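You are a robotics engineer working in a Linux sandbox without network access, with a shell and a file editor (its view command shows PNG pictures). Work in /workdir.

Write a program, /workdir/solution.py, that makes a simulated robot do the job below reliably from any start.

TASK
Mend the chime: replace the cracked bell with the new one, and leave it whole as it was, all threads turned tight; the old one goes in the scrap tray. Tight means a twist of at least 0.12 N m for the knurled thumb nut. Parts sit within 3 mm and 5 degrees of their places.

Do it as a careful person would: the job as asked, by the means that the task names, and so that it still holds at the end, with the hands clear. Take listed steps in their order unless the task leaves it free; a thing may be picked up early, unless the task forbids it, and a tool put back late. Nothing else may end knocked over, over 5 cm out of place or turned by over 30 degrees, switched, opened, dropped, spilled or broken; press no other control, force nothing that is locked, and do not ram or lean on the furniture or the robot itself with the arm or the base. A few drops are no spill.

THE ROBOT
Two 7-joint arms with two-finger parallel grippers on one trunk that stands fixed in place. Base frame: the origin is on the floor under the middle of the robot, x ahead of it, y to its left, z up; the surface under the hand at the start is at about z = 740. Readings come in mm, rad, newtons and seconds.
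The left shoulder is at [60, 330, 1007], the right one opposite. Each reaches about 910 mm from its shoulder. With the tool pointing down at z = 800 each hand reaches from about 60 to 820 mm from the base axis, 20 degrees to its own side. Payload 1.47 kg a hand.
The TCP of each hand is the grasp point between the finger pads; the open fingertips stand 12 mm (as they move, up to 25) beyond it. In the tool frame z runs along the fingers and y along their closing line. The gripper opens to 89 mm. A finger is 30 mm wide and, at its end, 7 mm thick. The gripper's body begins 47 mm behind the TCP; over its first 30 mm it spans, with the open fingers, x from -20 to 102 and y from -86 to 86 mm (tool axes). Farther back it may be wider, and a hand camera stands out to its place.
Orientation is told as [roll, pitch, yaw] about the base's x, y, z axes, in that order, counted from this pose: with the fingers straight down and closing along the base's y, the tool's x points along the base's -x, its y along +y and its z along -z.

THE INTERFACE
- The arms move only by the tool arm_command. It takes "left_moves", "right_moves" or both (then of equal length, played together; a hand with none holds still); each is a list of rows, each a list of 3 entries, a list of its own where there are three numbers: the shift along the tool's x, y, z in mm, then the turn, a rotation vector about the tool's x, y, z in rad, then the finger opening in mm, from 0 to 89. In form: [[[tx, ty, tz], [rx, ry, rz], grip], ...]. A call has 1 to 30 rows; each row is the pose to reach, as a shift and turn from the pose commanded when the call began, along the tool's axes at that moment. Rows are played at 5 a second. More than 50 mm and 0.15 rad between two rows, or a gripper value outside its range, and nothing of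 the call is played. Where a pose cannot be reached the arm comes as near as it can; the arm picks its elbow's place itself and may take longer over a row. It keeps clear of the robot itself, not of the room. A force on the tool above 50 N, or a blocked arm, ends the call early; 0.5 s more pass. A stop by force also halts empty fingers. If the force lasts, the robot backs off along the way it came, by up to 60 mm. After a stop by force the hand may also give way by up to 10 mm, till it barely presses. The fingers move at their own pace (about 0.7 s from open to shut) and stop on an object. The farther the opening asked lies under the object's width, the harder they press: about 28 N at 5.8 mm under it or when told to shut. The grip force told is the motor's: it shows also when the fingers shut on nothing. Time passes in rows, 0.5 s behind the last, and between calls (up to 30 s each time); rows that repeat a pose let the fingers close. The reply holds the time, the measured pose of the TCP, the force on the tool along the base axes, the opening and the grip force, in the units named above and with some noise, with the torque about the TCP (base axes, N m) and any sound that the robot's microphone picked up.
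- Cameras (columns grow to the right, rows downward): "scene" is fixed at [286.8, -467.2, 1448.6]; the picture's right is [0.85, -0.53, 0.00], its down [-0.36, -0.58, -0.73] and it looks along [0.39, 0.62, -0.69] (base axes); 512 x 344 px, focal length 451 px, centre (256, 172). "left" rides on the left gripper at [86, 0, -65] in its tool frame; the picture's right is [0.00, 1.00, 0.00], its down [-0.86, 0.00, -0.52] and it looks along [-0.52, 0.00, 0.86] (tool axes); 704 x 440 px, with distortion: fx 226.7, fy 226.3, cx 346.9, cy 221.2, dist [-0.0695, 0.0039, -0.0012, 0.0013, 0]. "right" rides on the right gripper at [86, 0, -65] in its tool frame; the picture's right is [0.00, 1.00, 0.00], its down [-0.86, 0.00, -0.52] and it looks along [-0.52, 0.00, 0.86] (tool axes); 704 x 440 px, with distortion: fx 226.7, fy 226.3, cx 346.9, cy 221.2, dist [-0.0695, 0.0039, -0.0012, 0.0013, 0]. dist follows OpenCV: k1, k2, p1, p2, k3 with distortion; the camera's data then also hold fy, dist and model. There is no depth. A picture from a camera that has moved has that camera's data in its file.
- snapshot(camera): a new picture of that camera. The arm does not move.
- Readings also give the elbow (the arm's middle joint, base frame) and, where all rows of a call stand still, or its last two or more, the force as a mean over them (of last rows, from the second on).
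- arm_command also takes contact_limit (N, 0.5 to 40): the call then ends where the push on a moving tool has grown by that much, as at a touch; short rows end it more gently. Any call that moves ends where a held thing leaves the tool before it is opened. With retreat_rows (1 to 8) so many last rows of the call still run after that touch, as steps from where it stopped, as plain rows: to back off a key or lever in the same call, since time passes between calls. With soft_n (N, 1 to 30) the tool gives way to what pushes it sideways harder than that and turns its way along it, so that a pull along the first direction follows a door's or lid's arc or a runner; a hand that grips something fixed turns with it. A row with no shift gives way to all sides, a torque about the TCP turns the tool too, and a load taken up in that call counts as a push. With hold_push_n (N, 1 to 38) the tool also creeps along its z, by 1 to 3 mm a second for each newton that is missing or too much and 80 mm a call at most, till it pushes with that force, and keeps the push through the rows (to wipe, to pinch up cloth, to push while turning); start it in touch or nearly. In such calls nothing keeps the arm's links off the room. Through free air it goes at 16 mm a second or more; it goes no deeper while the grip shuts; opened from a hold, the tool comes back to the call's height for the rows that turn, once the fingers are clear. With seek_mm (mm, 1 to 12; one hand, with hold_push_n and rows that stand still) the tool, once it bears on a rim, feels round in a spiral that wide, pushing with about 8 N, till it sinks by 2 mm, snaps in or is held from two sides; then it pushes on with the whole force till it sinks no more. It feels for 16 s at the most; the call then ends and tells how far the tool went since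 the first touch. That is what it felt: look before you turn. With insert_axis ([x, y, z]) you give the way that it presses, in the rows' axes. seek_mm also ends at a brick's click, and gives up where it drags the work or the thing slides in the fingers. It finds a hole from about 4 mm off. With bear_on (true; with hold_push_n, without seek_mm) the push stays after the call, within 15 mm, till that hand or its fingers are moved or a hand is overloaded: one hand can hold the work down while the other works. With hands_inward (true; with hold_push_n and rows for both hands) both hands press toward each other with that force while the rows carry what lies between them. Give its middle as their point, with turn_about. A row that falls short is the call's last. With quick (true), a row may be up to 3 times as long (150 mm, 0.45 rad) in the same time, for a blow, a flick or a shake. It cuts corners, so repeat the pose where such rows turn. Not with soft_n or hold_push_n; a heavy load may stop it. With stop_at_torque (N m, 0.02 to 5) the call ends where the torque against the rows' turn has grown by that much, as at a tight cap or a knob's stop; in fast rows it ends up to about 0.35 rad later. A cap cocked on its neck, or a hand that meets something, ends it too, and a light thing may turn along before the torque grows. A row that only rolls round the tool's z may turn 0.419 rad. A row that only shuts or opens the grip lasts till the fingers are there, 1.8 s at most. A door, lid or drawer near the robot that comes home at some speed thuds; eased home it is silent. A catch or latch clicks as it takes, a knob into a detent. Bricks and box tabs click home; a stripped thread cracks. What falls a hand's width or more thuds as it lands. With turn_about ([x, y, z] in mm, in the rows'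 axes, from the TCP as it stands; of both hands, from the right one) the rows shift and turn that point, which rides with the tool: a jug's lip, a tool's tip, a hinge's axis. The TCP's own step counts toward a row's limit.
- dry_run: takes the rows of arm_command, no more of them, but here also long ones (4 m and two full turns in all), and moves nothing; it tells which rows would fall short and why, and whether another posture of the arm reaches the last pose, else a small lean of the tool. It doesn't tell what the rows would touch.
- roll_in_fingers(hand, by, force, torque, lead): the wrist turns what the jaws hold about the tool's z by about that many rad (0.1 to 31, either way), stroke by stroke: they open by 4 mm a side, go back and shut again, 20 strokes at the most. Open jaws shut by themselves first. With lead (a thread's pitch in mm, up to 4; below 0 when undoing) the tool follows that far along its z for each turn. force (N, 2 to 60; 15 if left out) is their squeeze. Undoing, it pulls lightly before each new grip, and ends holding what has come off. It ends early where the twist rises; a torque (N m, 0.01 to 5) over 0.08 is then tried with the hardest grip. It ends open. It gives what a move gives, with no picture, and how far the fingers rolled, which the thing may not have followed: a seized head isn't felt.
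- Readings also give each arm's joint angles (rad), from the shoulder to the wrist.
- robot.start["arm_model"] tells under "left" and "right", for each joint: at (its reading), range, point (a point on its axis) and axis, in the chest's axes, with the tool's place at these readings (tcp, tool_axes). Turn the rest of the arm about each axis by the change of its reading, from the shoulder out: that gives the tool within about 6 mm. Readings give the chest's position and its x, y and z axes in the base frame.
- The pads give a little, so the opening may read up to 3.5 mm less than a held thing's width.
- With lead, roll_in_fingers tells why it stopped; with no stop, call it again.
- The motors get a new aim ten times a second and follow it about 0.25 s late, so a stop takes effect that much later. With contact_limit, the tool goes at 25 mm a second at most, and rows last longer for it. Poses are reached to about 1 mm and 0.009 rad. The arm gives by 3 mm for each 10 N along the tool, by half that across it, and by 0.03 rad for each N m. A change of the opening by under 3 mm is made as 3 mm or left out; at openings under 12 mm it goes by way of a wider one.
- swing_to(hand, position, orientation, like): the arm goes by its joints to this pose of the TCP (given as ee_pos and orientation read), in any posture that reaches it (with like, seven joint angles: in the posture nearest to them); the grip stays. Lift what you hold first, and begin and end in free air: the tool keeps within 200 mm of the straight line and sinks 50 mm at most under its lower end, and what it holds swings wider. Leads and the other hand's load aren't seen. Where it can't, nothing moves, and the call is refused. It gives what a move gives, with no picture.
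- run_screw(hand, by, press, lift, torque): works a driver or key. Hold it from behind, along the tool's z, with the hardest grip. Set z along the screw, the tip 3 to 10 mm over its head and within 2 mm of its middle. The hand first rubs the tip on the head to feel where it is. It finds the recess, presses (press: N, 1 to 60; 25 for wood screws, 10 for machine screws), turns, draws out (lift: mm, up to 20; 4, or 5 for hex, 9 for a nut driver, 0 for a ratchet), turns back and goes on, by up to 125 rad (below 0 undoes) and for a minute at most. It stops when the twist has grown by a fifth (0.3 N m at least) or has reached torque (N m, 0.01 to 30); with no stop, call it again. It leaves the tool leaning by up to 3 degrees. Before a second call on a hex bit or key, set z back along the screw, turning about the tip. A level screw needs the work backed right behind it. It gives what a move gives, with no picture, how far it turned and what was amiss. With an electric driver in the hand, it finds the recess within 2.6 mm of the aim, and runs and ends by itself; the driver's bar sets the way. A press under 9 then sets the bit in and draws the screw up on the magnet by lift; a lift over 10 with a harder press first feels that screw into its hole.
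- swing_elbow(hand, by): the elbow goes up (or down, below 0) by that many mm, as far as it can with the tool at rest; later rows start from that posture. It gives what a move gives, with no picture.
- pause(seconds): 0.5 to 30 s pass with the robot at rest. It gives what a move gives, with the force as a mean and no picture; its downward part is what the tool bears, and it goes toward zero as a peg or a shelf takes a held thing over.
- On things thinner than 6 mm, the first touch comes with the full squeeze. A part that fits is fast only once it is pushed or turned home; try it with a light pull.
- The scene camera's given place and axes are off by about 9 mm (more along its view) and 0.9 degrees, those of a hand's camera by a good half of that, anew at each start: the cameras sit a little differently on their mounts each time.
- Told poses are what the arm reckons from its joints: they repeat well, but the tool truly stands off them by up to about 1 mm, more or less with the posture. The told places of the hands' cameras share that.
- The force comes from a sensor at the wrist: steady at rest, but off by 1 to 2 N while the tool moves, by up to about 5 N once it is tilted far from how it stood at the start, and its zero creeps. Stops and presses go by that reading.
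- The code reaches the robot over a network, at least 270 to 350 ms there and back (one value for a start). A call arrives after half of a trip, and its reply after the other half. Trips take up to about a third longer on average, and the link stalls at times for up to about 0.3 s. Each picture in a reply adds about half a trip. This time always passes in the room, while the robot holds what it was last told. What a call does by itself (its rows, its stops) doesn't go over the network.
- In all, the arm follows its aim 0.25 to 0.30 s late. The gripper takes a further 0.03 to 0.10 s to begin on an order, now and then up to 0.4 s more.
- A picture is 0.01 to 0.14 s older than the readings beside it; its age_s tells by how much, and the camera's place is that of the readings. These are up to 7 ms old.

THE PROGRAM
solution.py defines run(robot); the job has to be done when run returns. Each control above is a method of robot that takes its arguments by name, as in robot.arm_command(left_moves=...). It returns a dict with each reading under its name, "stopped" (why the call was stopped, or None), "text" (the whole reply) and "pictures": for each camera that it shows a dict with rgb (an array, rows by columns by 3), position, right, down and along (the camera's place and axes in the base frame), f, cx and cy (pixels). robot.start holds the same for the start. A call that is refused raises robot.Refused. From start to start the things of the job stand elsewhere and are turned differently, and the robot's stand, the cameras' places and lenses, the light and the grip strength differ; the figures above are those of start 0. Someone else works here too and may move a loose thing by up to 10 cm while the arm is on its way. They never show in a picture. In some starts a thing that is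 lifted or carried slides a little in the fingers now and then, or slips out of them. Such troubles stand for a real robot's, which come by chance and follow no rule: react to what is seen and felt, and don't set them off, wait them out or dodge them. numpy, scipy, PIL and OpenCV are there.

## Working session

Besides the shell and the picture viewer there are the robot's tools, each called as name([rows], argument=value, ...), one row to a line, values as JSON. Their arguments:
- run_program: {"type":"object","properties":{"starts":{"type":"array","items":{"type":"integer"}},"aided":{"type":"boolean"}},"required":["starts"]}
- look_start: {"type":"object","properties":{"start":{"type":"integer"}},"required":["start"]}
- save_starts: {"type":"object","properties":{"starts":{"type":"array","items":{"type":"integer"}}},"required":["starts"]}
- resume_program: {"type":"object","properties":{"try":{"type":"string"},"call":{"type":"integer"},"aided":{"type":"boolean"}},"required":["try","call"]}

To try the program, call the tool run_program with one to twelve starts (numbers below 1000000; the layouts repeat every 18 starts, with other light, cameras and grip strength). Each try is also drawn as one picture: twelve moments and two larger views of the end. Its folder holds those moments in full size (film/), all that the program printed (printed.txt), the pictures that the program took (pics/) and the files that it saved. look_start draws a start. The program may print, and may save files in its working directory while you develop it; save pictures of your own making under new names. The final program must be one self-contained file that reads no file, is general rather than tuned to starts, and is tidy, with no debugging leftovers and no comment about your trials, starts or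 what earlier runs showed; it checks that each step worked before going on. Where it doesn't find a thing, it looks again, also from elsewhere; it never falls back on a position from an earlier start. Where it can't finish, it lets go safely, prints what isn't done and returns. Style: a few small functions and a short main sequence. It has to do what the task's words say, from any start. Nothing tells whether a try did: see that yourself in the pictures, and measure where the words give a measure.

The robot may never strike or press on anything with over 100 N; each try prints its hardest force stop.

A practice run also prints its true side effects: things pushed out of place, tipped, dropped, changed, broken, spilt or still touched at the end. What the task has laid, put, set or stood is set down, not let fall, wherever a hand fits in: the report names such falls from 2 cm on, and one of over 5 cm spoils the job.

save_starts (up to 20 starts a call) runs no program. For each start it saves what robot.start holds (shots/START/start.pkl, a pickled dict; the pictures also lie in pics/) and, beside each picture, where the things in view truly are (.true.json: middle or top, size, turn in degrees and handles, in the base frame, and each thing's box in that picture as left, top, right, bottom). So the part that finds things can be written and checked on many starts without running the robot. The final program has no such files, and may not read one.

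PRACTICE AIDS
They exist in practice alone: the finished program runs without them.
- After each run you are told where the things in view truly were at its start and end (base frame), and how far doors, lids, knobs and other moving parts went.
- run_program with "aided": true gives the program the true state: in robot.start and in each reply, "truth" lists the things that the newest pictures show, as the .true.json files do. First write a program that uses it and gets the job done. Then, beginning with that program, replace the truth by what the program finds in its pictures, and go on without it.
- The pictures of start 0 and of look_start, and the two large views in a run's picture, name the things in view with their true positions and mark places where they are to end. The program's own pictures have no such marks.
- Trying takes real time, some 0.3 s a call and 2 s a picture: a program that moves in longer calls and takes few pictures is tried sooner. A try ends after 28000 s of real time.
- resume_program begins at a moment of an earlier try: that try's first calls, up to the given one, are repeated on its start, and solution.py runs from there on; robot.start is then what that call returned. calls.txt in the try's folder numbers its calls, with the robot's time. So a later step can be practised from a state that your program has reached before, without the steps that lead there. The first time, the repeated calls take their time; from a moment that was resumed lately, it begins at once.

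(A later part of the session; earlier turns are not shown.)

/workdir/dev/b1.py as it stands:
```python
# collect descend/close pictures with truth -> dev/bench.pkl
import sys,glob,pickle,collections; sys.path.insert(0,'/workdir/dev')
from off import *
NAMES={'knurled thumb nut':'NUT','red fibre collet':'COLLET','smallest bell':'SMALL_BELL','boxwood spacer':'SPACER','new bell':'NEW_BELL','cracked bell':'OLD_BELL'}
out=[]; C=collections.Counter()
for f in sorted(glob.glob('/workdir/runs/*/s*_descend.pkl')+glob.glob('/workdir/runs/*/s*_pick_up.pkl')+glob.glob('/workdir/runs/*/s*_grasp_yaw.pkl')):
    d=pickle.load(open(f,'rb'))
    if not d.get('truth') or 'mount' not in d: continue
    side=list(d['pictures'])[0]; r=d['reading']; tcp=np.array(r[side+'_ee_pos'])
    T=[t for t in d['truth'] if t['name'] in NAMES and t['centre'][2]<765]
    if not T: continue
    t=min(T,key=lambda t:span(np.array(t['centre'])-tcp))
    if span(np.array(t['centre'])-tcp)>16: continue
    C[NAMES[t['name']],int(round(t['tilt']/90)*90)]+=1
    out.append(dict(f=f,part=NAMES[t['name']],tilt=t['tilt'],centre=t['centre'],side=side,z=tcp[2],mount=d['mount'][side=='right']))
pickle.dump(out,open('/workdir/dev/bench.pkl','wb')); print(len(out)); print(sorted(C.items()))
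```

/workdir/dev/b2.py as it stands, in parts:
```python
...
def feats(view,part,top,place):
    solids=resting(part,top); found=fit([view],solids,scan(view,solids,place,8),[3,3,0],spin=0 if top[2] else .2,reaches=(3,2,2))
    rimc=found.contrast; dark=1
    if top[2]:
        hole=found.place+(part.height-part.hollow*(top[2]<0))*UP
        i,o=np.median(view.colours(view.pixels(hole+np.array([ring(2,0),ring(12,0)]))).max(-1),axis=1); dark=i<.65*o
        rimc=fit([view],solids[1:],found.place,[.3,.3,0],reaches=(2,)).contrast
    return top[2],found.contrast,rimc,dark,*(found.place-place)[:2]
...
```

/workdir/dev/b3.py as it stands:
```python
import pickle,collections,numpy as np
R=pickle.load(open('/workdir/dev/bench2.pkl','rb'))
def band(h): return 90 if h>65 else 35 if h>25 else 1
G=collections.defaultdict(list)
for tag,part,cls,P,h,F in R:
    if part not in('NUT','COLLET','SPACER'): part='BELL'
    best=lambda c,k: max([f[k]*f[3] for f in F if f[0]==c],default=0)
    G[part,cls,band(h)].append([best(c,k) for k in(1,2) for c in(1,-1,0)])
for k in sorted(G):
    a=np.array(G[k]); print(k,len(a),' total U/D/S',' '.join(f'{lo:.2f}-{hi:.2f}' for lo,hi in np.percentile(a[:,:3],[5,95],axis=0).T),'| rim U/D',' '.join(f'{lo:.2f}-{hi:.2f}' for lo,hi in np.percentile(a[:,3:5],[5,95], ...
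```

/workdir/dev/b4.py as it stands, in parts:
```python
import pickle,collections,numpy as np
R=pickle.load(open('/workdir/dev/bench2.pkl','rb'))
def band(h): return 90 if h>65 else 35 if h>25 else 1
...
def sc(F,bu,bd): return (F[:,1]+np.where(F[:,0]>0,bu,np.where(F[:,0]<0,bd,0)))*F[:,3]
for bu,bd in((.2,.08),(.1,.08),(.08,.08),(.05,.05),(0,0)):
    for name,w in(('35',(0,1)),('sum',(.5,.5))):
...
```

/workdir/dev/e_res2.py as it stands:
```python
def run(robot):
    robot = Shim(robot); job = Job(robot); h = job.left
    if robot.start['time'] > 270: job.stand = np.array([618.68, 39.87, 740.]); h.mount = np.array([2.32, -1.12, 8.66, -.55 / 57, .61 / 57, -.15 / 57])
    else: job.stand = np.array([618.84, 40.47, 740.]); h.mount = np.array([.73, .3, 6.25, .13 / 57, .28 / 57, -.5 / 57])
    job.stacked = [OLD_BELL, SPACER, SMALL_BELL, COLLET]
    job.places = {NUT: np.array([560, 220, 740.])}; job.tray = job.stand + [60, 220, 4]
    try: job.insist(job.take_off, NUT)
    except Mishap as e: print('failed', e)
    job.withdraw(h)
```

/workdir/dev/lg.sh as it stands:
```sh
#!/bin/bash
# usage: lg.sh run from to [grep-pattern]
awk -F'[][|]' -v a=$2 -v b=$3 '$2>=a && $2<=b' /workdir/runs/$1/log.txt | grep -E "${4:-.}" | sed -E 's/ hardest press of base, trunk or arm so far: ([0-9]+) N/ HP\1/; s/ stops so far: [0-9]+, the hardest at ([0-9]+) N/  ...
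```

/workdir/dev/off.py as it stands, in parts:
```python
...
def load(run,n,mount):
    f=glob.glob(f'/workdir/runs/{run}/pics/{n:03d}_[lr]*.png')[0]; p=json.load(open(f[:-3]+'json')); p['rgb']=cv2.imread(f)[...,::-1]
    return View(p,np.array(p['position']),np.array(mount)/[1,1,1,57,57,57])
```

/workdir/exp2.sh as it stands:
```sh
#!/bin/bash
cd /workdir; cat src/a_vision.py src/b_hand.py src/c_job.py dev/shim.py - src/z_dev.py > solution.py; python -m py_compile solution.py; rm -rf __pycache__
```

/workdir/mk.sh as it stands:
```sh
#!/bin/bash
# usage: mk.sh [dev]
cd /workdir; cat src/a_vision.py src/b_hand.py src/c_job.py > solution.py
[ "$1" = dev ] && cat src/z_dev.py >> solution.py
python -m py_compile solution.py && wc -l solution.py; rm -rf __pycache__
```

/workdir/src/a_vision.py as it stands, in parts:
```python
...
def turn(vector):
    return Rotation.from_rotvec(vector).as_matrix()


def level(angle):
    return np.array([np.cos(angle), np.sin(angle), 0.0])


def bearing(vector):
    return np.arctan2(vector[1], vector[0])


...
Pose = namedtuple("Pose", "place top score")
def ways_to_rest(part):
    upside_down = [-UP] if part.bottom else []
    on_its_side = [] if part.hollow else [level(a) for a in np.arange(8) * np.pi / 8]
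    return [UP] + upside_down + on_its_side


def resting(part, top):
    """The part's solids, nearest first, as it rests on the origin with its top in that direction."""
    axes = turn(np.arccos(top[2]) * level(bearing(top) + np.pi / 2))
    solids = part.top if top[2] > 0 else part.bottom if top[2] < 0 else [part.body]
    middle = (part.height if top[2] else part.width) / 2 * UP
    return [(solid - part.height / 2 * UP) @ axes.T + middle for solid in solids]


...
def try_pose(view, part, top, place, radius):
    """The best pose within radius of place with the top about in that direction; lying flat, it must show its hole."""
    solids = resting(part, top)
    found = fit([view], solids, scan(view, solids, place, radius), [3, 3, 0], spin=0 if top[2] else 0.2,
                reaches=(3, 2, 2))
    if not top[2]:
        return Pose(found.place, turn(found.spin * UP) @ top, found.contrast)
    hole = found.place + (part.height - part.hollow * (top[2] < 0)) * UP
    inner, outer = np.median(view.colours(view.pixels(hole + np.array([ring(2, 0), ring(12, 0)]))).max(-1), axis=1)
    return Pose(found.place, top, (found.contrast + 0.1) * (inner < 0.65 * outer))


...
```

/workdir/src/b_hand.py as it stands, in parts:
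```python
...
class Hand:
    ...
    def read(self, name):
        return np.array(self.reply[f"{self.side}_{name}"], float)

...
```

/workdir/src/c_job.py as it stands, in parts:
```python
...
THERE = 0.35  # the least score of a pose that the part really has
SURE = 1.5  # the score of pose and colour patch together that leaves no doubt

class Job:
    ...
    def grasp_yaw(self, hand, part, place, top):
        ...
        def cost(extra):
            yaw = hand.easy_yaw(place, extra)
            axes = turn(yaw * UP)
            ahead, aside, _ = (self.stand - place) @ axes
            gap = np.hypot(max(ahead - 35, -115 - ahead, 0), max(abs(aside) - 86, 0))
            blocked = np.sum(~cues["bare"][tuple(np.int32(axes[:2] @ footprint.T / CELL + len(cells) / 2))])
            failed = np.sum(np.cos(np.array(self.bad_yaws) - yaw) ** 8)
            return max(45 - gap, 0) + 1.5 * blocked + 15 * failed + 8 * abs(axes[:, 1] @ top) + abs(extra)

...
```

resume_program(try="050_start2012", call=52, aided=true)

```text
start 2012: the program ran to its end; ended at 721 s after 235 calls; force stops 0; side effects: none; picture: runs/051_start2012/film.png
truly, at the start (base frame, mm): largest bell middle [620.0, 40.0, 773.0], turned -90.0 degrees; second largest bell middle [620.0, 40.0, 797.0], turned -90.0 degrees; middle bell middle [620.0, 40.0, 821.0], turned -90.0 degrees; new bell middle [553.0, -87.0, 751.0], turned -14.0 degrees; smallest bell middle [620.0, 40.0, 869.0], turned -90.0 degrees; red fibre collet middle [620.0, 40.0, 883.0], turned -90.0 degrees; knurled thumb nut middle [620.0, 40.0, 893.0], turned -90.0 degrees; cracked bell middle [620.0, 40.0, 845.0], turned -90.0 degrees; scrap top [680.0, 260.0, 744.0], turned -90.0 degrees; fly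 arbor middle [493.0, -348.0, 777.0], turned -90.0 degrees; pin wheel middle [555.0, -383.0, 777.0], turned -90.0 degrees; warning wheel middle [493.0, -418.0, 777.0], turned -90.0 degrees; strike train block middle [525.0, -405.0, 748.0], turned -90.0 degrees; bell stand middle [620.0, 40.0, 820.0], turned -90.0 degrees; great wheel middle [555.0, -453.0, 777.0], turned -90.0 degrees
truly, at the end (base frame, mm): largest bell middle [620.0, 40.0, 773.0], turned -90.0 degrees; second largest bell middle [620.0, 40.0, 797.0], turned -90.0 degrees; middle bell middle [620.0, 40.0, 821.0], turned -90.0 degrees; new bell middle [553.0, -87.0, 751.0], turned -14.0 degrees; smallest bell middle [620.0, 40.0, 869.0], turned -89.0 degrees; red fibre collet middle [620.0, 40.0, 883.0], turned -89.0 degrees; knurled thumb nut middle [555.0, 271.0, 746.0], turned 63.0 degrees; cracked bell middle [620.0, 40.0, 845.0], turned -90.0 degrees; scrap top [680.0, 260.0, 744.0], turned -90.0 degrees; great wheel middle [555.0, -453.0, 777.0], turned -90.0 degrees; warning wheel middle [493.0, -418.0, 777.0], turned -90.0 degrees; pin wheel middle [555.0, -383.0, 777.0], turned -90.0 degrees; front plate with pillars middle [620.0, -610.0, 782.0], turned -90.0 degrees; fly arbor middle [493.0, -348.0, 777.0], turned -90.0 degrees; strike train block middle [525.0, -405.0, 748.0], turned -90.0 degrees; scrap tray middle [680.0, 260.0, 752.0], turned -90.0 degrees
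[24|310] mishap: stopped in row 6 (left hand): the held thing left the tool; the commanded pose is now the measured one
[89|438] mishap: stopped in row 6 (left hand): the held thing left the tool; the commanded pose is now the measured one
[156|567] mishap: stopped in row 7 (left hand): the held thing left the tool; the commanded pose is now the measured one
```

resume_program(try="050_start2015", call=51, aided=true)

```text
start 2015: the program ran to its end; ended at 737 s after 239 calls; force stops 0; side effects: none; picture: runs/052_start2015/film.png
truly, at the start (base frame, mm): largest bell middle [620.0, 40.0, 773.0], turned -90.0 degrees; second largest bell middle [620.0, 40.0, 797.0], turned -90.0 degrees; middle bell middle [620.0, 40.0, 821.0], turned -90.0 degrees; new bell middle [589.0, -210.0, 751.0], turned 152.0 degrees; smallest bell middle [620.0, 40.0, 869.0], turned -90.0 degrees; red fibre collet middle [620.0, 40.0, 883.0], turned -90.0 degrees; knurled thumb nut middle [620.0, 40.0, 893.0], turned -90.0 degrees; cracked bell middle [620.0, 40.0, 845.0], turned -90.0 degrees; scrap top [680.0, 260.0, 744.0], turned -90.0 degrees; fly arbor middle [493.0, -348.0, 777.0], turned -90.0 degrees; pin wheel middle [555.0, -383.0, 777.0], turned -90.0 degrees; warning wheel middle [493.0, -418.0, 777.0], turned -90.0 degrees; scrap tray middle [680.0, 260.0, 752.0], turned -90.0 degrees; bell stand middle [620.0, 40.0, 820.0], turned -90.0 degrees; strike train block middle [525.0, -405.0, 748.0], turned -90.0 degrees; great wheel middle [555.0, -453.0, 777.0], turned -90.0 degrees
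truly, at the end (base frame, mm): largest bell middle [620.0, 40.0, 773.0], turned -90.0 degrees; second largest bell middle [620.0, 40.0, 797.0], turned -90.0 degrees; middle bell middle [620.0, 40.0, 821.0], turned -90.0 degrees; new bell middle [589.0, -210.0, 751.0], turned 152.0 degrees; knurled thumb nut middle [555.0, 271.0, 746.0], turned 61.0 degrees; great wheel middle [555.0, -453.0, 777.0], turned -90.0 degrees; warning wheel middle [493.0, -418.0, 777.0], turned -90.0 degrees; pin wheel middle [555.0, -383.0, 777.0], turned -90.0 degrees; front plate with pillars middle [620.0, -610.0, 782.0], turned -90.0 degrees; fly arbor middle [493.0, -348.0, 777.0], turned -90.0 degrees; strike train block middle [525.0, -405.0, 748.0], turned -90.0 degrees; scrap tray middle [680.0, 260.0, 752.0], turned -90.0 degrees; back plate middle [700.0, -395.0, 764.0], turned -90.0 degrees; back plate rest middle [700.0, -395.0, 747.0], turned -90.0 degrees; great wheel middle [555.0, -767.0, 777.0], turned -90.0 degrees; bell stand middle [620.0, 40.0, 820.0], turned -90.0 degrees
[36|317] mishap: the fingers missed the thumb nut
[70|387] mishap: the thumb nut is no longer there
[127|509] mishap: stopped in row 7 (left hand): the held thing left the tool; the commanded pose is now the measured one
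[161|590] mishap: stopped in row 20 (right hand): the held thing left the tool; the commanded pose is now the measured one
```

```bash
cd /workdir; W=185 dev/lg.sh 051_start2012 8 26 'mv|DESC|MISHAP|pose grasp' | cut -c1-185; W=150 dev/lg.sh 051_start2012 27 240 'MISHAP|shut_on|DESC|left the' 
```

```text
[10|285] mv l fetch>pick_up>_descend>descend>hover [552.8 236.4 937.8] [-0. 0. 0.26] F [0.4 0. 0.5] w 41.6 gf 0.0 el 320
[11|289] mv l fetch>pick_up>_descend>descend>lower_to [552.5 236.4 855. ] [-0. 0. 0.26] F [0. 0. 0.4] w 41.6 gf 0.1 el 320
[14|295] mv l fetch>pick_up>_descend>descend>lower_to [552.3 236. 799.7] [-0. 0. 0.26] F [0.1 0.1 0.7] w 41.6 gf 0.2 el 320
[16|296] DESCENDED thumb nut [552.12 235.72 740. ] [-0. -0. -1.]
[17|300] mv l fetch>pick_up>grasp>lower_to [552.4 236.1 774.7] [-0. 0. 0.26] F [0.1 -0.1 0.5] w 41.6 gf 0.0 el 319
[19|301] pose grasp thumb nut [552.38 235.52 740. ] [-0. -0. -1.] 0.62
[20|303] mv l fetch>pick_up>grasp>settle [552.4 236.1 774.9] [-0. 0. 0.26] F [0.2 0. 0.5] w 41.6 gf 0.1 el 319
[21|305] mv l fetch>pick_up>grasp>settle [552.4 236.1 774.9] [-0. 0. 0.26] F [0.1 -0.2 0.5] w 41.6 gf 0.1 el 319
[22|306] mv l fetch>pick_up>grasp>settle [553. 235.2 776. ] [-0. 0. 0.26] F [0.2 0.1 0.3] w 41.6 gf 0.0 el 319
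[23|308] mv l fetch>pick_up>grasp>shut_on [552.9 235.3 775.7] [-0. 0. 0.26] F [0.2 0. 0.3] w 13.2 gf 24.3 el 319
[24|310] mv l fetch>turn_over>swing [552.3 235.3 909.6] [-0. -0. 0.26] F [-0.1 -0.4 1.8] w 0.0 gf 17.8 el 321 row6: the held thing left the tool
[24|310] MISHAP fetch>turn_over>swing>to_height>move row6: the held thing left the tool
[25|312] mv l let_go>release [552.4 235.3 909.8] [-0. 0. 0.26] F [0.1 0. 0.4] w 26.0 gf 0.0 el 321
[26|313] mv l fetch>locate>search>hover [552.3 235.3 948.7] [-0. 0. 0.26] F [0.1 0.1 0.4] w 26.0 gf 0.0 el 321
[39|334] DESCENDED thumb nut [552.44 234.78 740. ] [-0. -0. -1.]
[44|342] mv l fetch>pick_up>grasp>shut_on [552.6 234.3 775.4] [-0. 0. 0.26] F [0.4 0. 0.9] w 12.8 gf 23.7 el 321
[51|367] mv r fetch>turn_over>shut_on [533. -208.5 980.4] [-1.52 1.57 -3.09] F [-2.3 0.4 0.2] w 25.6 gf 24.0 el -402
[79|423] DESCENDED thumb nut [498.48 -27.76 740. ] [0. 0. 1.]
[86|434] mv l fetch>pick_up>grasp>shut_on [499.4 -27.6 766.3] [0. 0. -0.23] F [0.2 0.1 0.4] w 25.2 gf 23.6 el 207
[89|438] mv l take_off>park>hover [499.4 -27.7 891.1] [0. -0. -0.23] F [0. 0. 0.5] w 0.0 gf 14.7 el 233 row6: the held thing left the tool
[89|438] MISHAP take_off>park>hover>to_height>move row6: the held thing left the tool
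[107|468] DESCENDED thumb nut [469.91 37.81 740. ] [0.77 0.64 0. ]
[118|488] DESCENDED thumb nut [463.13 30.76 740. ] [0.89 0.45 0. ]
[124|498] mv l fetch>pick_up>grasp>shut_on [462.6 30.5 765.7] [0. 0. 0.7] F [0.3 -0.6 1.5] w 25.6 gf 23.5 el 231
[150|556] DESCENDED thumb nut [476.91 3.78 740. ] [-0. -0. -1.]
[155|564] mv l fetch>pick_up>grasp>shut_on [477.2 3.9 775.4] [0. 0. -0.21] F [0.4 0.1 0.6] w 13.2 gf 23.8 el 280
[156|567] mv l fetch>turn_over>swing [476.9 3.8 920. ] [0. 0. -0.21] F [0.3 -0.2 0.6] w 0.0 gf 18.2 el 295 row7: the held thing left the tool
[156|567] MISHAP fetch>turn_over>swing>to_height>move row7: the held thing left the tool
[171|590] DESCENDED thumb nut [475.15 0.99 740. ] [-0. -0. -1.]
[178|601] mv l fetch>pick_up>grasp>shut_on [474.9 0.5 775.2] [0. 0. -0.22] F [0.3 0.6 1. ] w 12.8 gf 23.7 el 280
[185|626] mv r fetch>turn_over>shut_on [533.8 -207.5 977. ] [-1.23 1.57 -2.8 ] F [-2.6 0.8 0.1] w 25.6 gf 24.2 el -405
[213|681] DESCENDED thumb nut [499.59 -26.64 740. ] [0. 0. 1.]
[220|692] mv l fetch>pick_up>grasp>shut_on [500.3 -26.7 765.7] [0. 0. -0.23] F [0.2 0.5 0.6] w 25.2 gf 23.3 el 205
```

```bash
cd /workdir; W=175 dev/lg.sh 052_start2015 0 240 'MISHAP|shut_on|DESC|left the|pose grasp|pic.*grasp>' | sed 's/new bell\[[^]]*\]t0//'
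```

```text
[19|290] DESCENDED thumb nut [556.24 205.45 740. ] [0.91 0.42 0. ]
[30|308] DESCENDED thumb nut [555.85 204.53 740. ] [0.94 0.34 0. ]
[31|311] mv l fetch>pick_up>grasp>lower_to [546.2 200.8 765.8] [0. 0. 0.43] F [0. 0.2 0.2] w 42.0 gf 0.1 el 312
[33|312] pic 11 fetch>pick_up>grasp>look  knurled t[566, 207, 753]t90
[33|312] pose grasp thumb nut [556.98 205.51 740. ] [0.95 0.32 0. ] 0.39
[34|314] mv l fetch>pick_up>grasp>settle [547.8 201.1 766. ] [0. 0. 0.43] F [0.1 -0.1 0.3] w 42.0 gf 0.1 el 312
[35|316] mv l fetch>pick_up>grasp>shut_on [547.7 201. 766.1] [0. 0. 0.43] F [0.3 0.1 0.3] w 0.0 gf 22.6 el 312
[36|317] mv l fetch>pick_up>grasp>shut_on [547.7 201. 766.1] [0. 0. 0.43] F [0.1 0. 0.5] w 42.0 gf 0.1 el 312
[36|317] MISHAP fetch>pick_up>grasp>shut_on the fingers missed the thumb nut
[54|351] DESCENDED thumb nut [638.01 148.21 740. ] [0.69 0.73 0. ]
[67|383] DESCENDED thumb nut [642.16 152.44 740. ] [0. 0. 1.]
[68|386] mv l fetch>pick_up>grasp>lower_to [648.9 159.6 766.4] [0. -0. -2.34] F [-0.4 0.2 0.6] w 42.0 gf 0.0 el 232
[70|387] pic 20 fetch>pick_up>grasp>look  knurled t[637, 149, 753]t90
[70|387] pose grasp thumb nut [642.45 152.46 740. ] [0. 0. 1.] 0.00
[70|387] MISHAP fetch>pick_up>grasp the thumb nut is no longer there
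[104|461] DESCENDED thumb nut [637.16 150.18 740. ] [0.7 0.71 0. ]
[118|495] DESCENDED thumb nut [642.25 155.09 740. ] [0.94 0.34 0. ]
[119|498] mv l fetch>pick_up>grasp>lower_to [648.8 161.9 766.5] [-0. 0. -2.35] F [0. -0.1 0.7] w 42.0 gf 0.0 el 237
[121|499] pic 33 fetch>pick_up>grasp>look  knurled t[637, 149, 753]t90
[121|499] pose grasp thumb nut [640.81 152.56 740. ] [0.94 0.35 0. ] 0.44
[122|501] mv l fetch>pick_up>grasp>settle [647.2 159. 766.4] [-0. 0. -2.35] F [0.1 0.1 0.6] w 42.0 gf 0.1 el 236
[123|502] mv l fetch>pick_up>grasp>settle [647.8 160. 765.5] [-0. 0. -2.35] F [0.2 -0.1 0.5] w 42.0 gf 0.1 el 236
[124|503] mv l fetch>pick_up>grasp>settle [647.9 160. 766.7] [-0. 0. -2.35] F [-0.2 -0.1 0.7] w 42.0 gf 0.0 el 236
[125|505] mv l fetch>pick_up>grasp>shut_on [647.9 160. 766.5] [-0. 0. -2.35] F [-0.2 -0.1 0.6] w 25.6 gf 27.7 el 236
[127|509] mv l fetch>park>hover [627.6 121.9 939. ] [-0. 0. -3.06] F [0.1 -0.4 0.4] w 0.0 gf 22.5 el 254 heard: thud row7: the held thing left the tool
[127|509] MISHAP fetch>park>hover>move row7: the held thing left the tool
[143|541] DESCENDED thumb nut [674.27 122.63 740. ] [-0. -0. -1.]
[144|544] mv l fetch>pick_up>grasp>lower_to [673.8 122.4 774.6] [0. 0. -2.76] F [0.2 0.2 0.8] w 42.0 gf 0.1 el 223
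[146|546] pic 38 fetch>pick_up>grasp>look  knurled t[673, 124, 746]t180
[146|546] pose grasp thumb nut [673.67 122.22 740. ] [-0. -0. -1.] 0.73
[147|547] mv l fetch>pick_up>grasp>settle [673.9 122.5 774.7] [0. 0. -2.76] F [0.3 0.1 0.7] w 42.0 gf 0.1 el 223
[148|548] mv l fetch>pick_up>grasp>settle [673.7 121.4 775.9] [0. 0. -2.76] F [0.1 -0.1 0.8] w 42.0 gf 0.1 el 223
[149|550] mv l fetch>pick_up>grasp>settle [673.2 123. 774.7] [0. 0. -2.76] F [0.2 0.2 0.8] w 42.0 gf 0.0 el 223
[150|552] mv l fetch>pick_up>grasp>shut_on [673.2 122.9 774.7] [0. 0. -2.76] F [0.3 0.1 0.9] w 14.0 gf 28.1 el 223
[157|579] mv r fetch>turn_over>shut_on [533.5 -207.4 979.8] [0.66 1.57 -0.91] F [0.9 0.1 0. ] w 25.2 gf 28.1 el -401
[161|590] mv r fetch>turn_over>let_go>park>hover [508.7 -63.8 954.3] [0.27 0.05 -0.15] F [0.8 0.2 0.2] w 0.0 gf 22.4 el -308 heard: thud row20: the held thing left the tool
[161|590] MISHAP fetch>turn_over>let_go>park>hover>move row20: the held thing left the tool
[177|617] DESCENDED thumb nut [491.94 95.54 740. ] [-0. -0. -1.]
[178|620] mv l fetch>pick_up>grasp>lower_to [491.6 95.6 774.7] [0. 0. -0.05] F [0.2 -0.1 0.6] w 42.0 gf 0.0 el 260
[180|621] pic 43 fetch>pick_up>grasp>look  knurled t[493, 95, 746]t180
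[180|621] pose grasp thumb nut [492.69 95.16 740. ] [-0. -0. -1.] 0.76
[181|623] mv l fetch>pick_up>grasp>settle [492.5 95. 774.9] [0. -0. -0.05] F [0.2 0.1 0.7] w 42.0 gf 0.0 el 260
[182|625] mv l fetch>pick_up>grasp>shut_on [492.5 95.1 774.9] [0. -0. -0.05] F [0.2 0.1 1.1] w 13.6 gf 27.8 el 260
[189|650] mv r fetch>turn_over>shut_on [533.9 -210.1 979.5] [0.63 1.57 -0.94] F [1. 0.1 0.7] w 25.6 gf 28.6 el -401
[217|701] DESCENDED thumb nut [504.59 -32.82 740. ] [0. 0. 1.]
[218|704] mv l fetch>pick_up>grasp>lower_to [504.6 -32.3 764.7] [0. -0.01 -0.24] F [0.2 0. 0.5] w 42.4 gf 0.1 el 212
[220|705] pic 50 fetch>pick_up>grasp>look  knurled t[506, -34, 746]t0
[220|705] pose grasp thumb nut [505.06 -32.56 740. ] [0. 0. 1.] 0.81
[221|707] mv l fetch>pick_up>grasp>settle [505. -31.5 765. ] [0. -0.01 -0.24] F [0. 0. 0.7] w 42.4 gf 0.0 el 212
[222|708] mv l fetch>pick_up>grasp>settle [505.2 -32.8 765.8] [0. -0.01 -0.24] F [-0.1 -0.1 0.7] w 42.4 gf 0.1 el 212
[223|709] mv l fetch>pick_up>grasp>settle [505.2 -32.6 765.7] [0. -0.01 -0.24] F [0.1 -0.2 0.8] w 42.4 gf 0.0 el 212
[224|711] mv l fetch>pick_up>grasp>shut_on [505.2 -32.7 765.8] [0. -0.01 -0.24] F [0. 0. 1.1] w 25.2 gf 28.2 el 212
```

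```bash
cd /workdir; python - <<'E'
def sub(p,*pairs):
    s=open(p).read()
    for a,b in pairs:
        assert s.count(a)==1,(a,s.count(a)); s=s.replace(a,b)
    open(p,'w').write(s)
sub('src/a_vision.py',
('''[level(a) for a in np.arange(8) * np.pi / 8]''','''[level(a * np.pi / 8) for a in range(16 if part.bottom else 8)]'''),
('''def resting(part, top):
    """The part's solids, nearest first, as it rests on the origin with its top in that direction."""
    axes = turn(np.arccos(top[2]) * level(bearing(top) + np.pi / 2))
    solids = part.top if top[2] > 0 else part.bottom if top[2] < 0 else [part.body]
''','''def resting(part, top, eye):
    """The part's solids, nearest to the eye first, as it rests on the origin with its top in that direction."""
    axes = turn(np.arccos(top[2]) * level(bearing(top) + np.pi / 2))
    face = part.top if top @ eye > 0 else part.bottom
    solids = face if top[2] else face + [part.body] if part.bottom else [part.body]
'''),
('''    solids = resting(part, top)
''','''    solids = resting(part, top, view.told[0] - place)
'''))
E
sed -i 's/solids=resting(part,top); found=fit(\[view\],solids,scan(view,solids,place,8)/solids=resting(part,top,view.told[0]-place); found=fit([view],solids,scan(view,solids,place,10)/' dev/b2.py
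sed -i "s/for bu,bd in((.2,.08),(.1,.08),(.08,.08),(.05,.05),(0,0))/for bu,bd in((.1,.1),(.05,.05))/" dev/b4.py
export OMP_NUM_THREADS=1; python dev/b1.py | tail -1 | cut -c1-400; python dev/b2.py; python dev/b4.py | grep -v "^$" | grep -v "^SPACER\|^COLLET"; python dev/b3.py | grep NUT
```

```text
[(('COLLET', 0), 306), (('COLLET', 90), 21), (('COLLET', 180), 8), (('NEW_BELL', 0), 464), (('NEW_BELL', 180), 54), (('NUT', 0), 303), (('NUT', 90), 48), (('NUT', 180), 62), (('OLD_BELL', 0), 60), (('SMALL_BELL', 0), 305), (('SMALL_BELL', 180), 4), (('SPACER', 0), 280), (('SPACER', 90), 43), (('SPACER', 180), 8)]
603
0.1 0.1 35 COL0 0.79 0/6 | COL1 0.20 0/18 | NUT-1 0.08 0/21 | NUT0 0.21 0/20 | NUT1 -0.05 1/60 | SPA0 0.36 0/13 | SPA1 0.25 0/17
0.1 0.1 sum COL0 0.87 0/6 | COL1 0.30 0/18 | NUT-1 0.25 0/21 | NUT0 0.18 0/20 | NUT1 0.05 0/60 | SPA0 0.44 0/13 | SPA1 0.31 0/17
0.05 0.05 35 COL0 0.79 0/6 | COL1 0.15 0/18 | NUT-1 0.05 0/21 | NUT0 0.26 0/20 | NUT1 -0.05 1/60 | SPA0 0.36 0/13 | SPA1 0.20 0/17
0.05 0.05 sum COL0 0.87 0/6 | COL1 0.25 0/18 | NUT-1 0.20 0/21 | NUT0 0.23 0/20 | NUT1 0.05 0/60 | SPA0 0.44 0/13 | SPA1 0.26 0/17
NUT 1 90 low [0.7  0.74 0.77] err [2.4 2.7] ; NUT 1 35 low [0.45 0.51 0.53] err [2.4 2.5] ; NUT 1 1 low [0.53 0.53 0.53] err [2.5 2.5] ; 
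NUT -1 90 low [0.72 0.74 0.74] err [2.1 2.5] ; NUT -1 35 low [0.4  0.42 0.44] err [2.2 2.5] ; NUT -1 1 low [0.53 0.6  0.61] err [1.5 2.1] ; 
NUT 0 90 low [0.51 0.59 0.61] err [2.4 3.5] ; NUT 0 35 low [0.48 0.51 0.54] err [2.3 2.8] ; NUT 0 1 low [0.6  0.62 0.64] err [ 4.  15.3] ; 
('NUT', -1, 1) 15  total U/D/S 0.00-0.00 0.58-0.76 0.31-0.45 | rim U/D 0.00-0.00 0.46-0.74
('NUT', -1, 35) 21  total U/D/S 0.00-0.35 0.42-0.91 0.36-0.46 | rim U/D 0.00-0.41 0.28-0.93
('NUT', -1, 90) 21  total U/D/S 0.00-0.71 0.74-1.00 0.50-0.61 | rim U/D 0.00-1.00 0.73-1.00
('NUT', 0, 1) 6  total U/D/S 0.00-0.00 0.00-0.00 0.60-0.78 | rim U/D 0.00-0.00 0.00-0.00
('NUT', 0, 35) 20  total U/D/S 0.00-0.31 0.00-0.30 0.51-0.80 | rim U/D 0.00-0.21 0.00-0.21
('NUT', 0, 90) 23  total U/D/S 0.00-0.45 0.00-0.48 0.59-0.85 | rim U/D 0.00-0.30 0.00-0.32
('NUT', 1, 1) 57  total U/D/S 0.54-0.82 0.00-0.40 0.30-0.47 | rim U/D 0.41-0.76 0.00-0.52
('NUT', 1, 35) 60  total U/D/S 0.54-0.96 0.36-0.49 0.33-0.45 | rim U/D 0.54-0.98 0.42-0.57
('NUT', 1, 90) 60  total U/D/S 0.78-1.00 0.61-0.83 0.46-0.55 | rim U/D 0.73-1.00 0.61-1.00
```

```bash
cd /workdir; python - <<'E'
import pickle,numpy as np
R=pickle.load(open('/workdir/dev/bench2.pkl','rb'))
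for r in R:
    if r[1]=='NUT' and r[2]==0:
        F=r[5][2:]; k=np.argmax(F[:,1]); opp=F[(k+8)%16,1]
        print(r[0].replace('_descend.pkl','').replace('_start','_')[:16],r[4],f'{k*22.5:.0f} {F[k,1]:.2f}/{opp:.2f} e{np.hypot(*F[k,4:]):.0f}',end=' | ')
def sub(p,*pairs):
    s=open(p).read()
    for a,b in pairs:
        assert s.count(a)==1,(a,s.count(a)); s=s.replace(a,b)
    open(p,'w').write(s)
sub('src/a_vision.py',('''    return Pose(found.place, top, (found.contrast + 0.1) * (inner < 0.65 * outer))''','''    bonus = 0.15 if top[2] > 0 else 0.1
    return Pose(found.place, top, (found.contrast + bonus) * (inner < 0.65 * outer))'''))
sub('src/c_job.py',('SURE = 1.5 ','SURE = 1.55 '),
('''            return max(45 - gap, 0) + 1.5 * blocked + 15 * failed + 8 * abs(axes[:, 1] @ top) + abs(extra)''',
'''            awkward = 2 * abs(axes[:, 1] @ top) + bool(part.bottom) * (axes[:, 0] @ top > 0.7)  # to stand it up
            return max(45 - gap, 0) + 1.5 * blocked + 15 * failed + 4 * awkward + abs(extra)'''))
E
./exp2.sh < dev/e_res2.py
```

```text
028_52/s113 91 135 0.75/0.39 e1 | 028_52/s114 36 135 0.68/0.30 e1 | 029_52/s101 92 158 0.78/0.41 e1 | 029_52/s102 37 158 0.54/0.42 e1 | 030_52/s015 91 158 0.68/0.29 e2 | 030_52/s016 36 158 0.66/0.31 e1 | 030_52/s018 90 135 0.92/0.78 e1 | 030_52/s019 36 158 0.86/0.60 e2 | 030_52/s020_pick 2 158 0.80/0.63 e2 | 030_52/s025 91 90 0.85/0.60 e1 | 030_52/s026 36 90 0.65/0.48 e1 | 030_52/s028 91 90 0.80/0.57 e2 | 030_52/s029 35 90 0.77/0.65 e2 | 030_52/s030_pick 2 90 0.62/0.53 e2 | 030_52/s034 90 45 0.59/0.50 e1 | 030_52/s035 36 45 0.59/0.56 e1 | 030_52/s037 91 68 0.72/0.53 e2 | 030_52/s038 36 45 0.73/0.65 e1 | 030_52/s039_pick 2 45 0.64/0.48 e1 | 030_52/s062 91 158 0.77/0.31 e1 | 030_52/s063 36 135 0.60/0.20 e1 | 051_2012/s024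 91 22 0.61/0.47 e2 | 051_2012/s025 36 225 0.56/0.56 e2 | 051_2012/s027 91 45 0.70/0.56 e2 | 052_2015/s006 91 22 0.51/0.45 e2 | 052_2015/s007 36 22 0.58/0.43 e2 | 052_2015/s015 91 68 0.80/0.22 e1 | 052_2015/s016 36 68 0.70/0.29 e1 | 052_2015/s018 91 45 0.78/0.44 e1 | 052_2015/s028 91 45 0.61/0.46 e1 | 052_2015/s029 36 45 0.51/0.43 e3 | 052_2015/s031 91 45 0.62/0.45 e1 | 050_2015/92 90 22 0.64/0.41 e0 | 050_2015/95 35 22 0.62/0.51 e0 | 050_2015/104 89 22 0.71/0.48 e0 | 050_2015/107 34 22 0.57/0.44 e0 | 050_2015/170 90 22 0.65/0.58 e0 | 050_2015/173 34 22 0.48/0.47 e0 | 050_2015/182 90 22 0.66/0.49 e1 | 050_2015/185 35 0 0.54/0.33 e0 | 050_2015/189 0 270 0.67/0.28 e15 | 050_2015/258 90 22 0.75/0.57 e1 | 050_2015/261 34 22 0.67/0.56 e0 | 050_2015/264 0 22 0.60/0.49 e0 | 050_2015/350 90 202 0.67/0.63 e4 | 050_2015/353 36 22 0.80/0.57 e0 | 050_2015/361 90 22 0.84/0.76 e2 | 050_2015/364 36 22 0.77/0.77 e0 | 050_2015/367 2 202 0.74/0.72 e4 | 
```

resume_program(try="050_start2015", call=51, aided=true)

```text
start 2015: the program ran to its end; ended at 491 s after 125 calls; force stops 0; side effects: none; picture: runs/053_start2015/film.png
truly, at the start (base frame, mm): largest bell middle [620.0, 40.0, 773.0], turned -90.0 degrees; second largest bell middle [620.0, 40.0, 797.0], turned -90.0 degrees; middle bell middle [620.0, 40.0, 821.0], turned -90.0 degrees; new bell middle [589.0, -210.0, 751.0], turned 152.0 degrees; smallest bell middle [620.0, 40.0, 869.0], turned -90.0 degrees; red fibre collet middle [620.0, 40.0, 883.0], turned -90.0 degrees; knurled thumb nut middle [620.0, 40.0, 893.0], turned -90.0 degrees; cracked bell middle [620.0, 40.0, 845.0], turned -90.0 degrees; scrap top [680.0, 260.0, 744.0], turned -90.0 degrees; fly arbor middle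 [493.0, -348.0, 777.0], turned -90.0 degrees; pin wheel middle [555.0, -383.0, 777.0], turned -90.0 degrees; warning wheel middle [493.0, -418.0, 777.0], turned -90.0 degrees; scrap tray middle [680.0, 260.0, 752.0], turned -90.0 degrees; bell stand middle [620.0, 40.0, 820.0], turned -90.0 degrees; strike train block middle [525.0, -405.0, 748.0], turned -90.0 degrees; great wheel middle [555.0, -453.0, 777.0], turned -90.0 degrees
truly, at the end (base frame, mm): largest bell middle [620.0, 40.0, 773.0], turned -90.0 degrees; second largest bell middle [620.0, 40.0, 797.0], turned -90.0 degrees; middle bell middle [620.0, 40.0, 821.0], turned -90.0 degrees; new bell middle [589.0, -210.0, 751.0], turned 152.0 degrees; knurled thumb nut middle [553.0, 272.0, 746.0], turned 97.0 degrees; great wheel middle [555.0, -453.0, 777.0], turned -90.0 degrees; warning wheel middle [493.0, -418.0, 777.0], turned -90.0 degrees; pin wheel middle [555.0, -383.0, 777.0], turned -90.0 degrees; front plate with pillars middle [620.0, -610.0, 782.0], turned -90.0 degrees; fly arbor middle [493.0, -348.0, 777.0], turned -90.0 degrees; strike train block middle [525.0, -405.0, 748.0], turned -90.0 degrees; scrap tray middle [680.0, 260.0, 752.0], turned -90.0 degrees; back plate middle [700.0, -395.0, 764.0], turned -90.0 degrees; back plate rest middle [700.0, -395.0, 747.0], turned -90.0 degrees; great wheel middle [555.0, -767.0, 777.0], turned -90.0 degrees; bell stand middle [620.0, 40.0, 820.0], turned -90.0 degrees
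[39|326] mishap: stopped in row 7 (left hand): the held thing left the tool; the commanded pose is now the measured one
```

```bash
cd /workdir; W=175 dev/lg.sh 053_start2015 0 240 'MISHAP|shut_on|DESC|pose grasp|pic.*(grasp>|set_down)|release' | sed 's/new bell\[[^]]*\]t0//'
```

```text
[19|290] DESCENDED thumb nut [564.28 207.49 740. ] [0.96 0.29 0. ]
[31|314] DESCENDED thumb nut [565.98 205.95 740. ] [0.95 0.31 0. ]
[32|318] mv l fetch>pick_up>grasp>lower_to [575.2 208.9 766. ] [-0. -0.01 -2.85] F [-0.2 0. 0.5] w 42.0 gf 0.1 el 288
[34|319] pic 11 fetch>pick_up>grasp>look  knurled t[566, 207, 753]t90
[34|319] pose grasp thumb nut [565.57 205.7 740. ] [0.95 0.32 0. ] 0.69
[35|320] mv l fetch>pick_up>grasp>settle [575.3 208.9 766.1] [-0. -0. -2.85] F [-0.2 0.3 0.6] w 42.0 gf 0.0 el 288
[36|322] mv l fetch>pick_up>grasp>settle [574.7 208.1 766. ] [-0. -0. -2.85] F [0.1 0.1 0.6] w 42.0 gf 0.1 el 288
[37|323] mv l fetch>pick_up>grasp>settle [575.2 209. 766.1] [-0. -0. -2.85] F [0. -0.2 0.7] w 42.0 gf 0.1 el 288
[38|324] mv l fetch>pick_up>grasp>shut_on [575.1 209. 765.9] [-0. -0. -2.85] F [0.1 -0.1 0.5] w 25.6 gf 27.8 el 288
[39|326] MISHAP fetch>park>hover>to_height>move row7: the held thing left the tool
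[40|328] mv l let_go>release [575.1 209. 921.6] [-0. -0. -2.85] F [0.1 0. 0.4] w 38.0 gf 0.0 el 303
[58|360] DESCENDED thumb nut [559.25 209.14 740. ] [0.95 0.31 0. ]
[70|384] DESCENDED thumb nut [561.23 207.37 740. ] [0.94 0.34 0. ]
[71|388] mv l fetch>pick_up>grasp>lower_to [570.4 210.4 765.7] [0.01 0. -2.83] F [0.1 0.1 0.5] w 42.0 gf 0.0 el 294
[73|389] pic 20 fetch>pick_up>grasp>look  knurled t[561, 209, 753]t90
[73|389] pose grasp thumb nut [561.1 207.43 740. ] [0.95 0.31 0. ] 0.68
[74|390] mv l fetch>pick_up>grasp>settle [570.5 210.3 765.8] [0.01 0. -2.83] F [0. 0.1 0.6] w 42.0 gf 0.0 el 294
[75|392] mv l fetch>pick_up>grasp>shut_on [570.4 210.3 765.8] [0.01 0. -2.83] F [0.1 -0.1 0.5] w 25.2 gf 28.0 el 294
[85|424] mv l fetch>park>set_down>release [489.2 -19.3 763.7] [0. 1.15 2.47] F [-0.4 -0.1 0.5] w 38.0 gf 0.1 el 123
[88|427] pic 22 fetch>park>set_down>look  knurled t[494, -22, 746]t0
[103|453] DESCENDED thumb nut [492.63 -21.1 740. ] [0. 0. 1.]
[104|457] mv l fetch>pick_up>grasp>lower_to [492.9 -20.5 765.3] [-0.01 -0. -0.23] F [-0.3 -0.2 0.6] w 42.0 gf 0.0 el 239
[106|458] pic 27 fetch>pick_up>grasp>look  knurled t[494, -22, 746]t0
[106|458] pose grasp thumb nut [492.6 -21.29 740. ] [0. 0. 1.] 0.89
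[107|460] mv l fetch>pick_up>grasp>settle [493. -20.7 765.7] [-0.01 -0. -0.23] F [-0.4 0. 0.7] w 42.0 gf 0.0 el 239
[108|461] mv l fetch>pick_up>grasp>settle [492.4 -21.6 765.7] [-0.01 -0. -0.23] F [-0.4 0. 0.9] w 42.0 gf 0.0 el 239
[109|462] mv l fetch>pick_up>grasp>settle [492.4 -21.4 767. ] [-0.01 -0. -0.23] F [-0.2 0.2 0.8] w 42.0 gf 0.0 el 239
[110|464] mv l fetch>pick_up>grasp>shut_on [492.3 -21. 766.7] [0. -0. -0.23] F [-0.4 -0.1 0.5] w 25.6 gf 27.9 el 238
[120|483] mv l take_off>park>set_down>release [552.4 271.2 766.6] [0. 0. 0.33] F [-0.4 0.1 1. ] w 38.4 gf 0.1 el 323
[123|486] pic 30 take_off>park>set_down>look  knurled t[553, 272, 746]t0
```

```bash
cd /workdir; ./mk.sh; awk 'length>120' solution.py; python -m pyflakes solution.py 2>/dev/null; cp solution.py dev/final_v4.py; diff dev/final_v3.py solution.py | grep '^>' | cut -c3-
```

```text
890 solution.py
    on_its_side = [] if part.hollow else [level(a * np.pi / 8) for a in range(16 if part.bottom else 8)]
def resting(part, top, eye):
    """The part's solids, nearest to the eye first, as it rests on the origin with its top in that direction."""
    face = part.top if top @ eye > 0 else part.bottom
    solids = face if top[2] else face + [part.body] if part.bottom else [part.body]
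    solids = resting(part, top, view.told[0] - place)
    bonus = 0.15 if top[2] > 0 else 0.1
THERE = 0.35  # the least score of a pose that the part really has
SURE = 1.55  # the score of pose and colour patch together that leaves no doubt
        self.tried, self.bad_yaws = [], []  # the places and yaws that came to nothing since the last good grip
            by_leaflet = blob[0] > self.stand[0] + 90  # it shows pictures of the parts
            if score > 1 + 0.4 * by_leaflet and in_reach and not in_tray and not view.hides(stack, blob):
            failed = np.sum(np.cos(np.array(self.bad_yaws) - yaw) ** 8)
            awkward = 2 * abs(axes[:, 1] @ top) + bool(part.bottom) * (axes[:, 0] @ top > 0.7)  # to stand it up
            return max(45 - gap, 0) + 1.5 * blocked + 15 * failed + 4 * awkward + abs(extra)
        scores = 0
            view = hand.look()
            poses = [try_pose(view, part, way, place, 10) for way in ways_to_rest(part)]
            scores += np.array([pose.score for pose in poses])
            place, top, score = poses[np.argmax(scores)]
            if score < THERE:
    def grasp(self, hand, part, place, top):
        """From just above a part, bring the fingers round it and shut them."""

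    def pick_up(self, hand, part, place):
        """Take a part from the table, and tell the direction of its top."""
        try:
            place, top = self.descend(hand, part, place, UP)
            if not top[2]:
                place, top = self.descend(hand, part, place, top)
            self.grasp(hand, part, place, top)
        except Mishap:
            self.bad_yaws.append(hand.yaw)
            raise
        self.tried, self.bad_yaws = [], []
        self.tried, self.bad_yaws = [], []
            if score < 0.55:
        if sight(hand.look(), part, place, 15).score < THERE:
```

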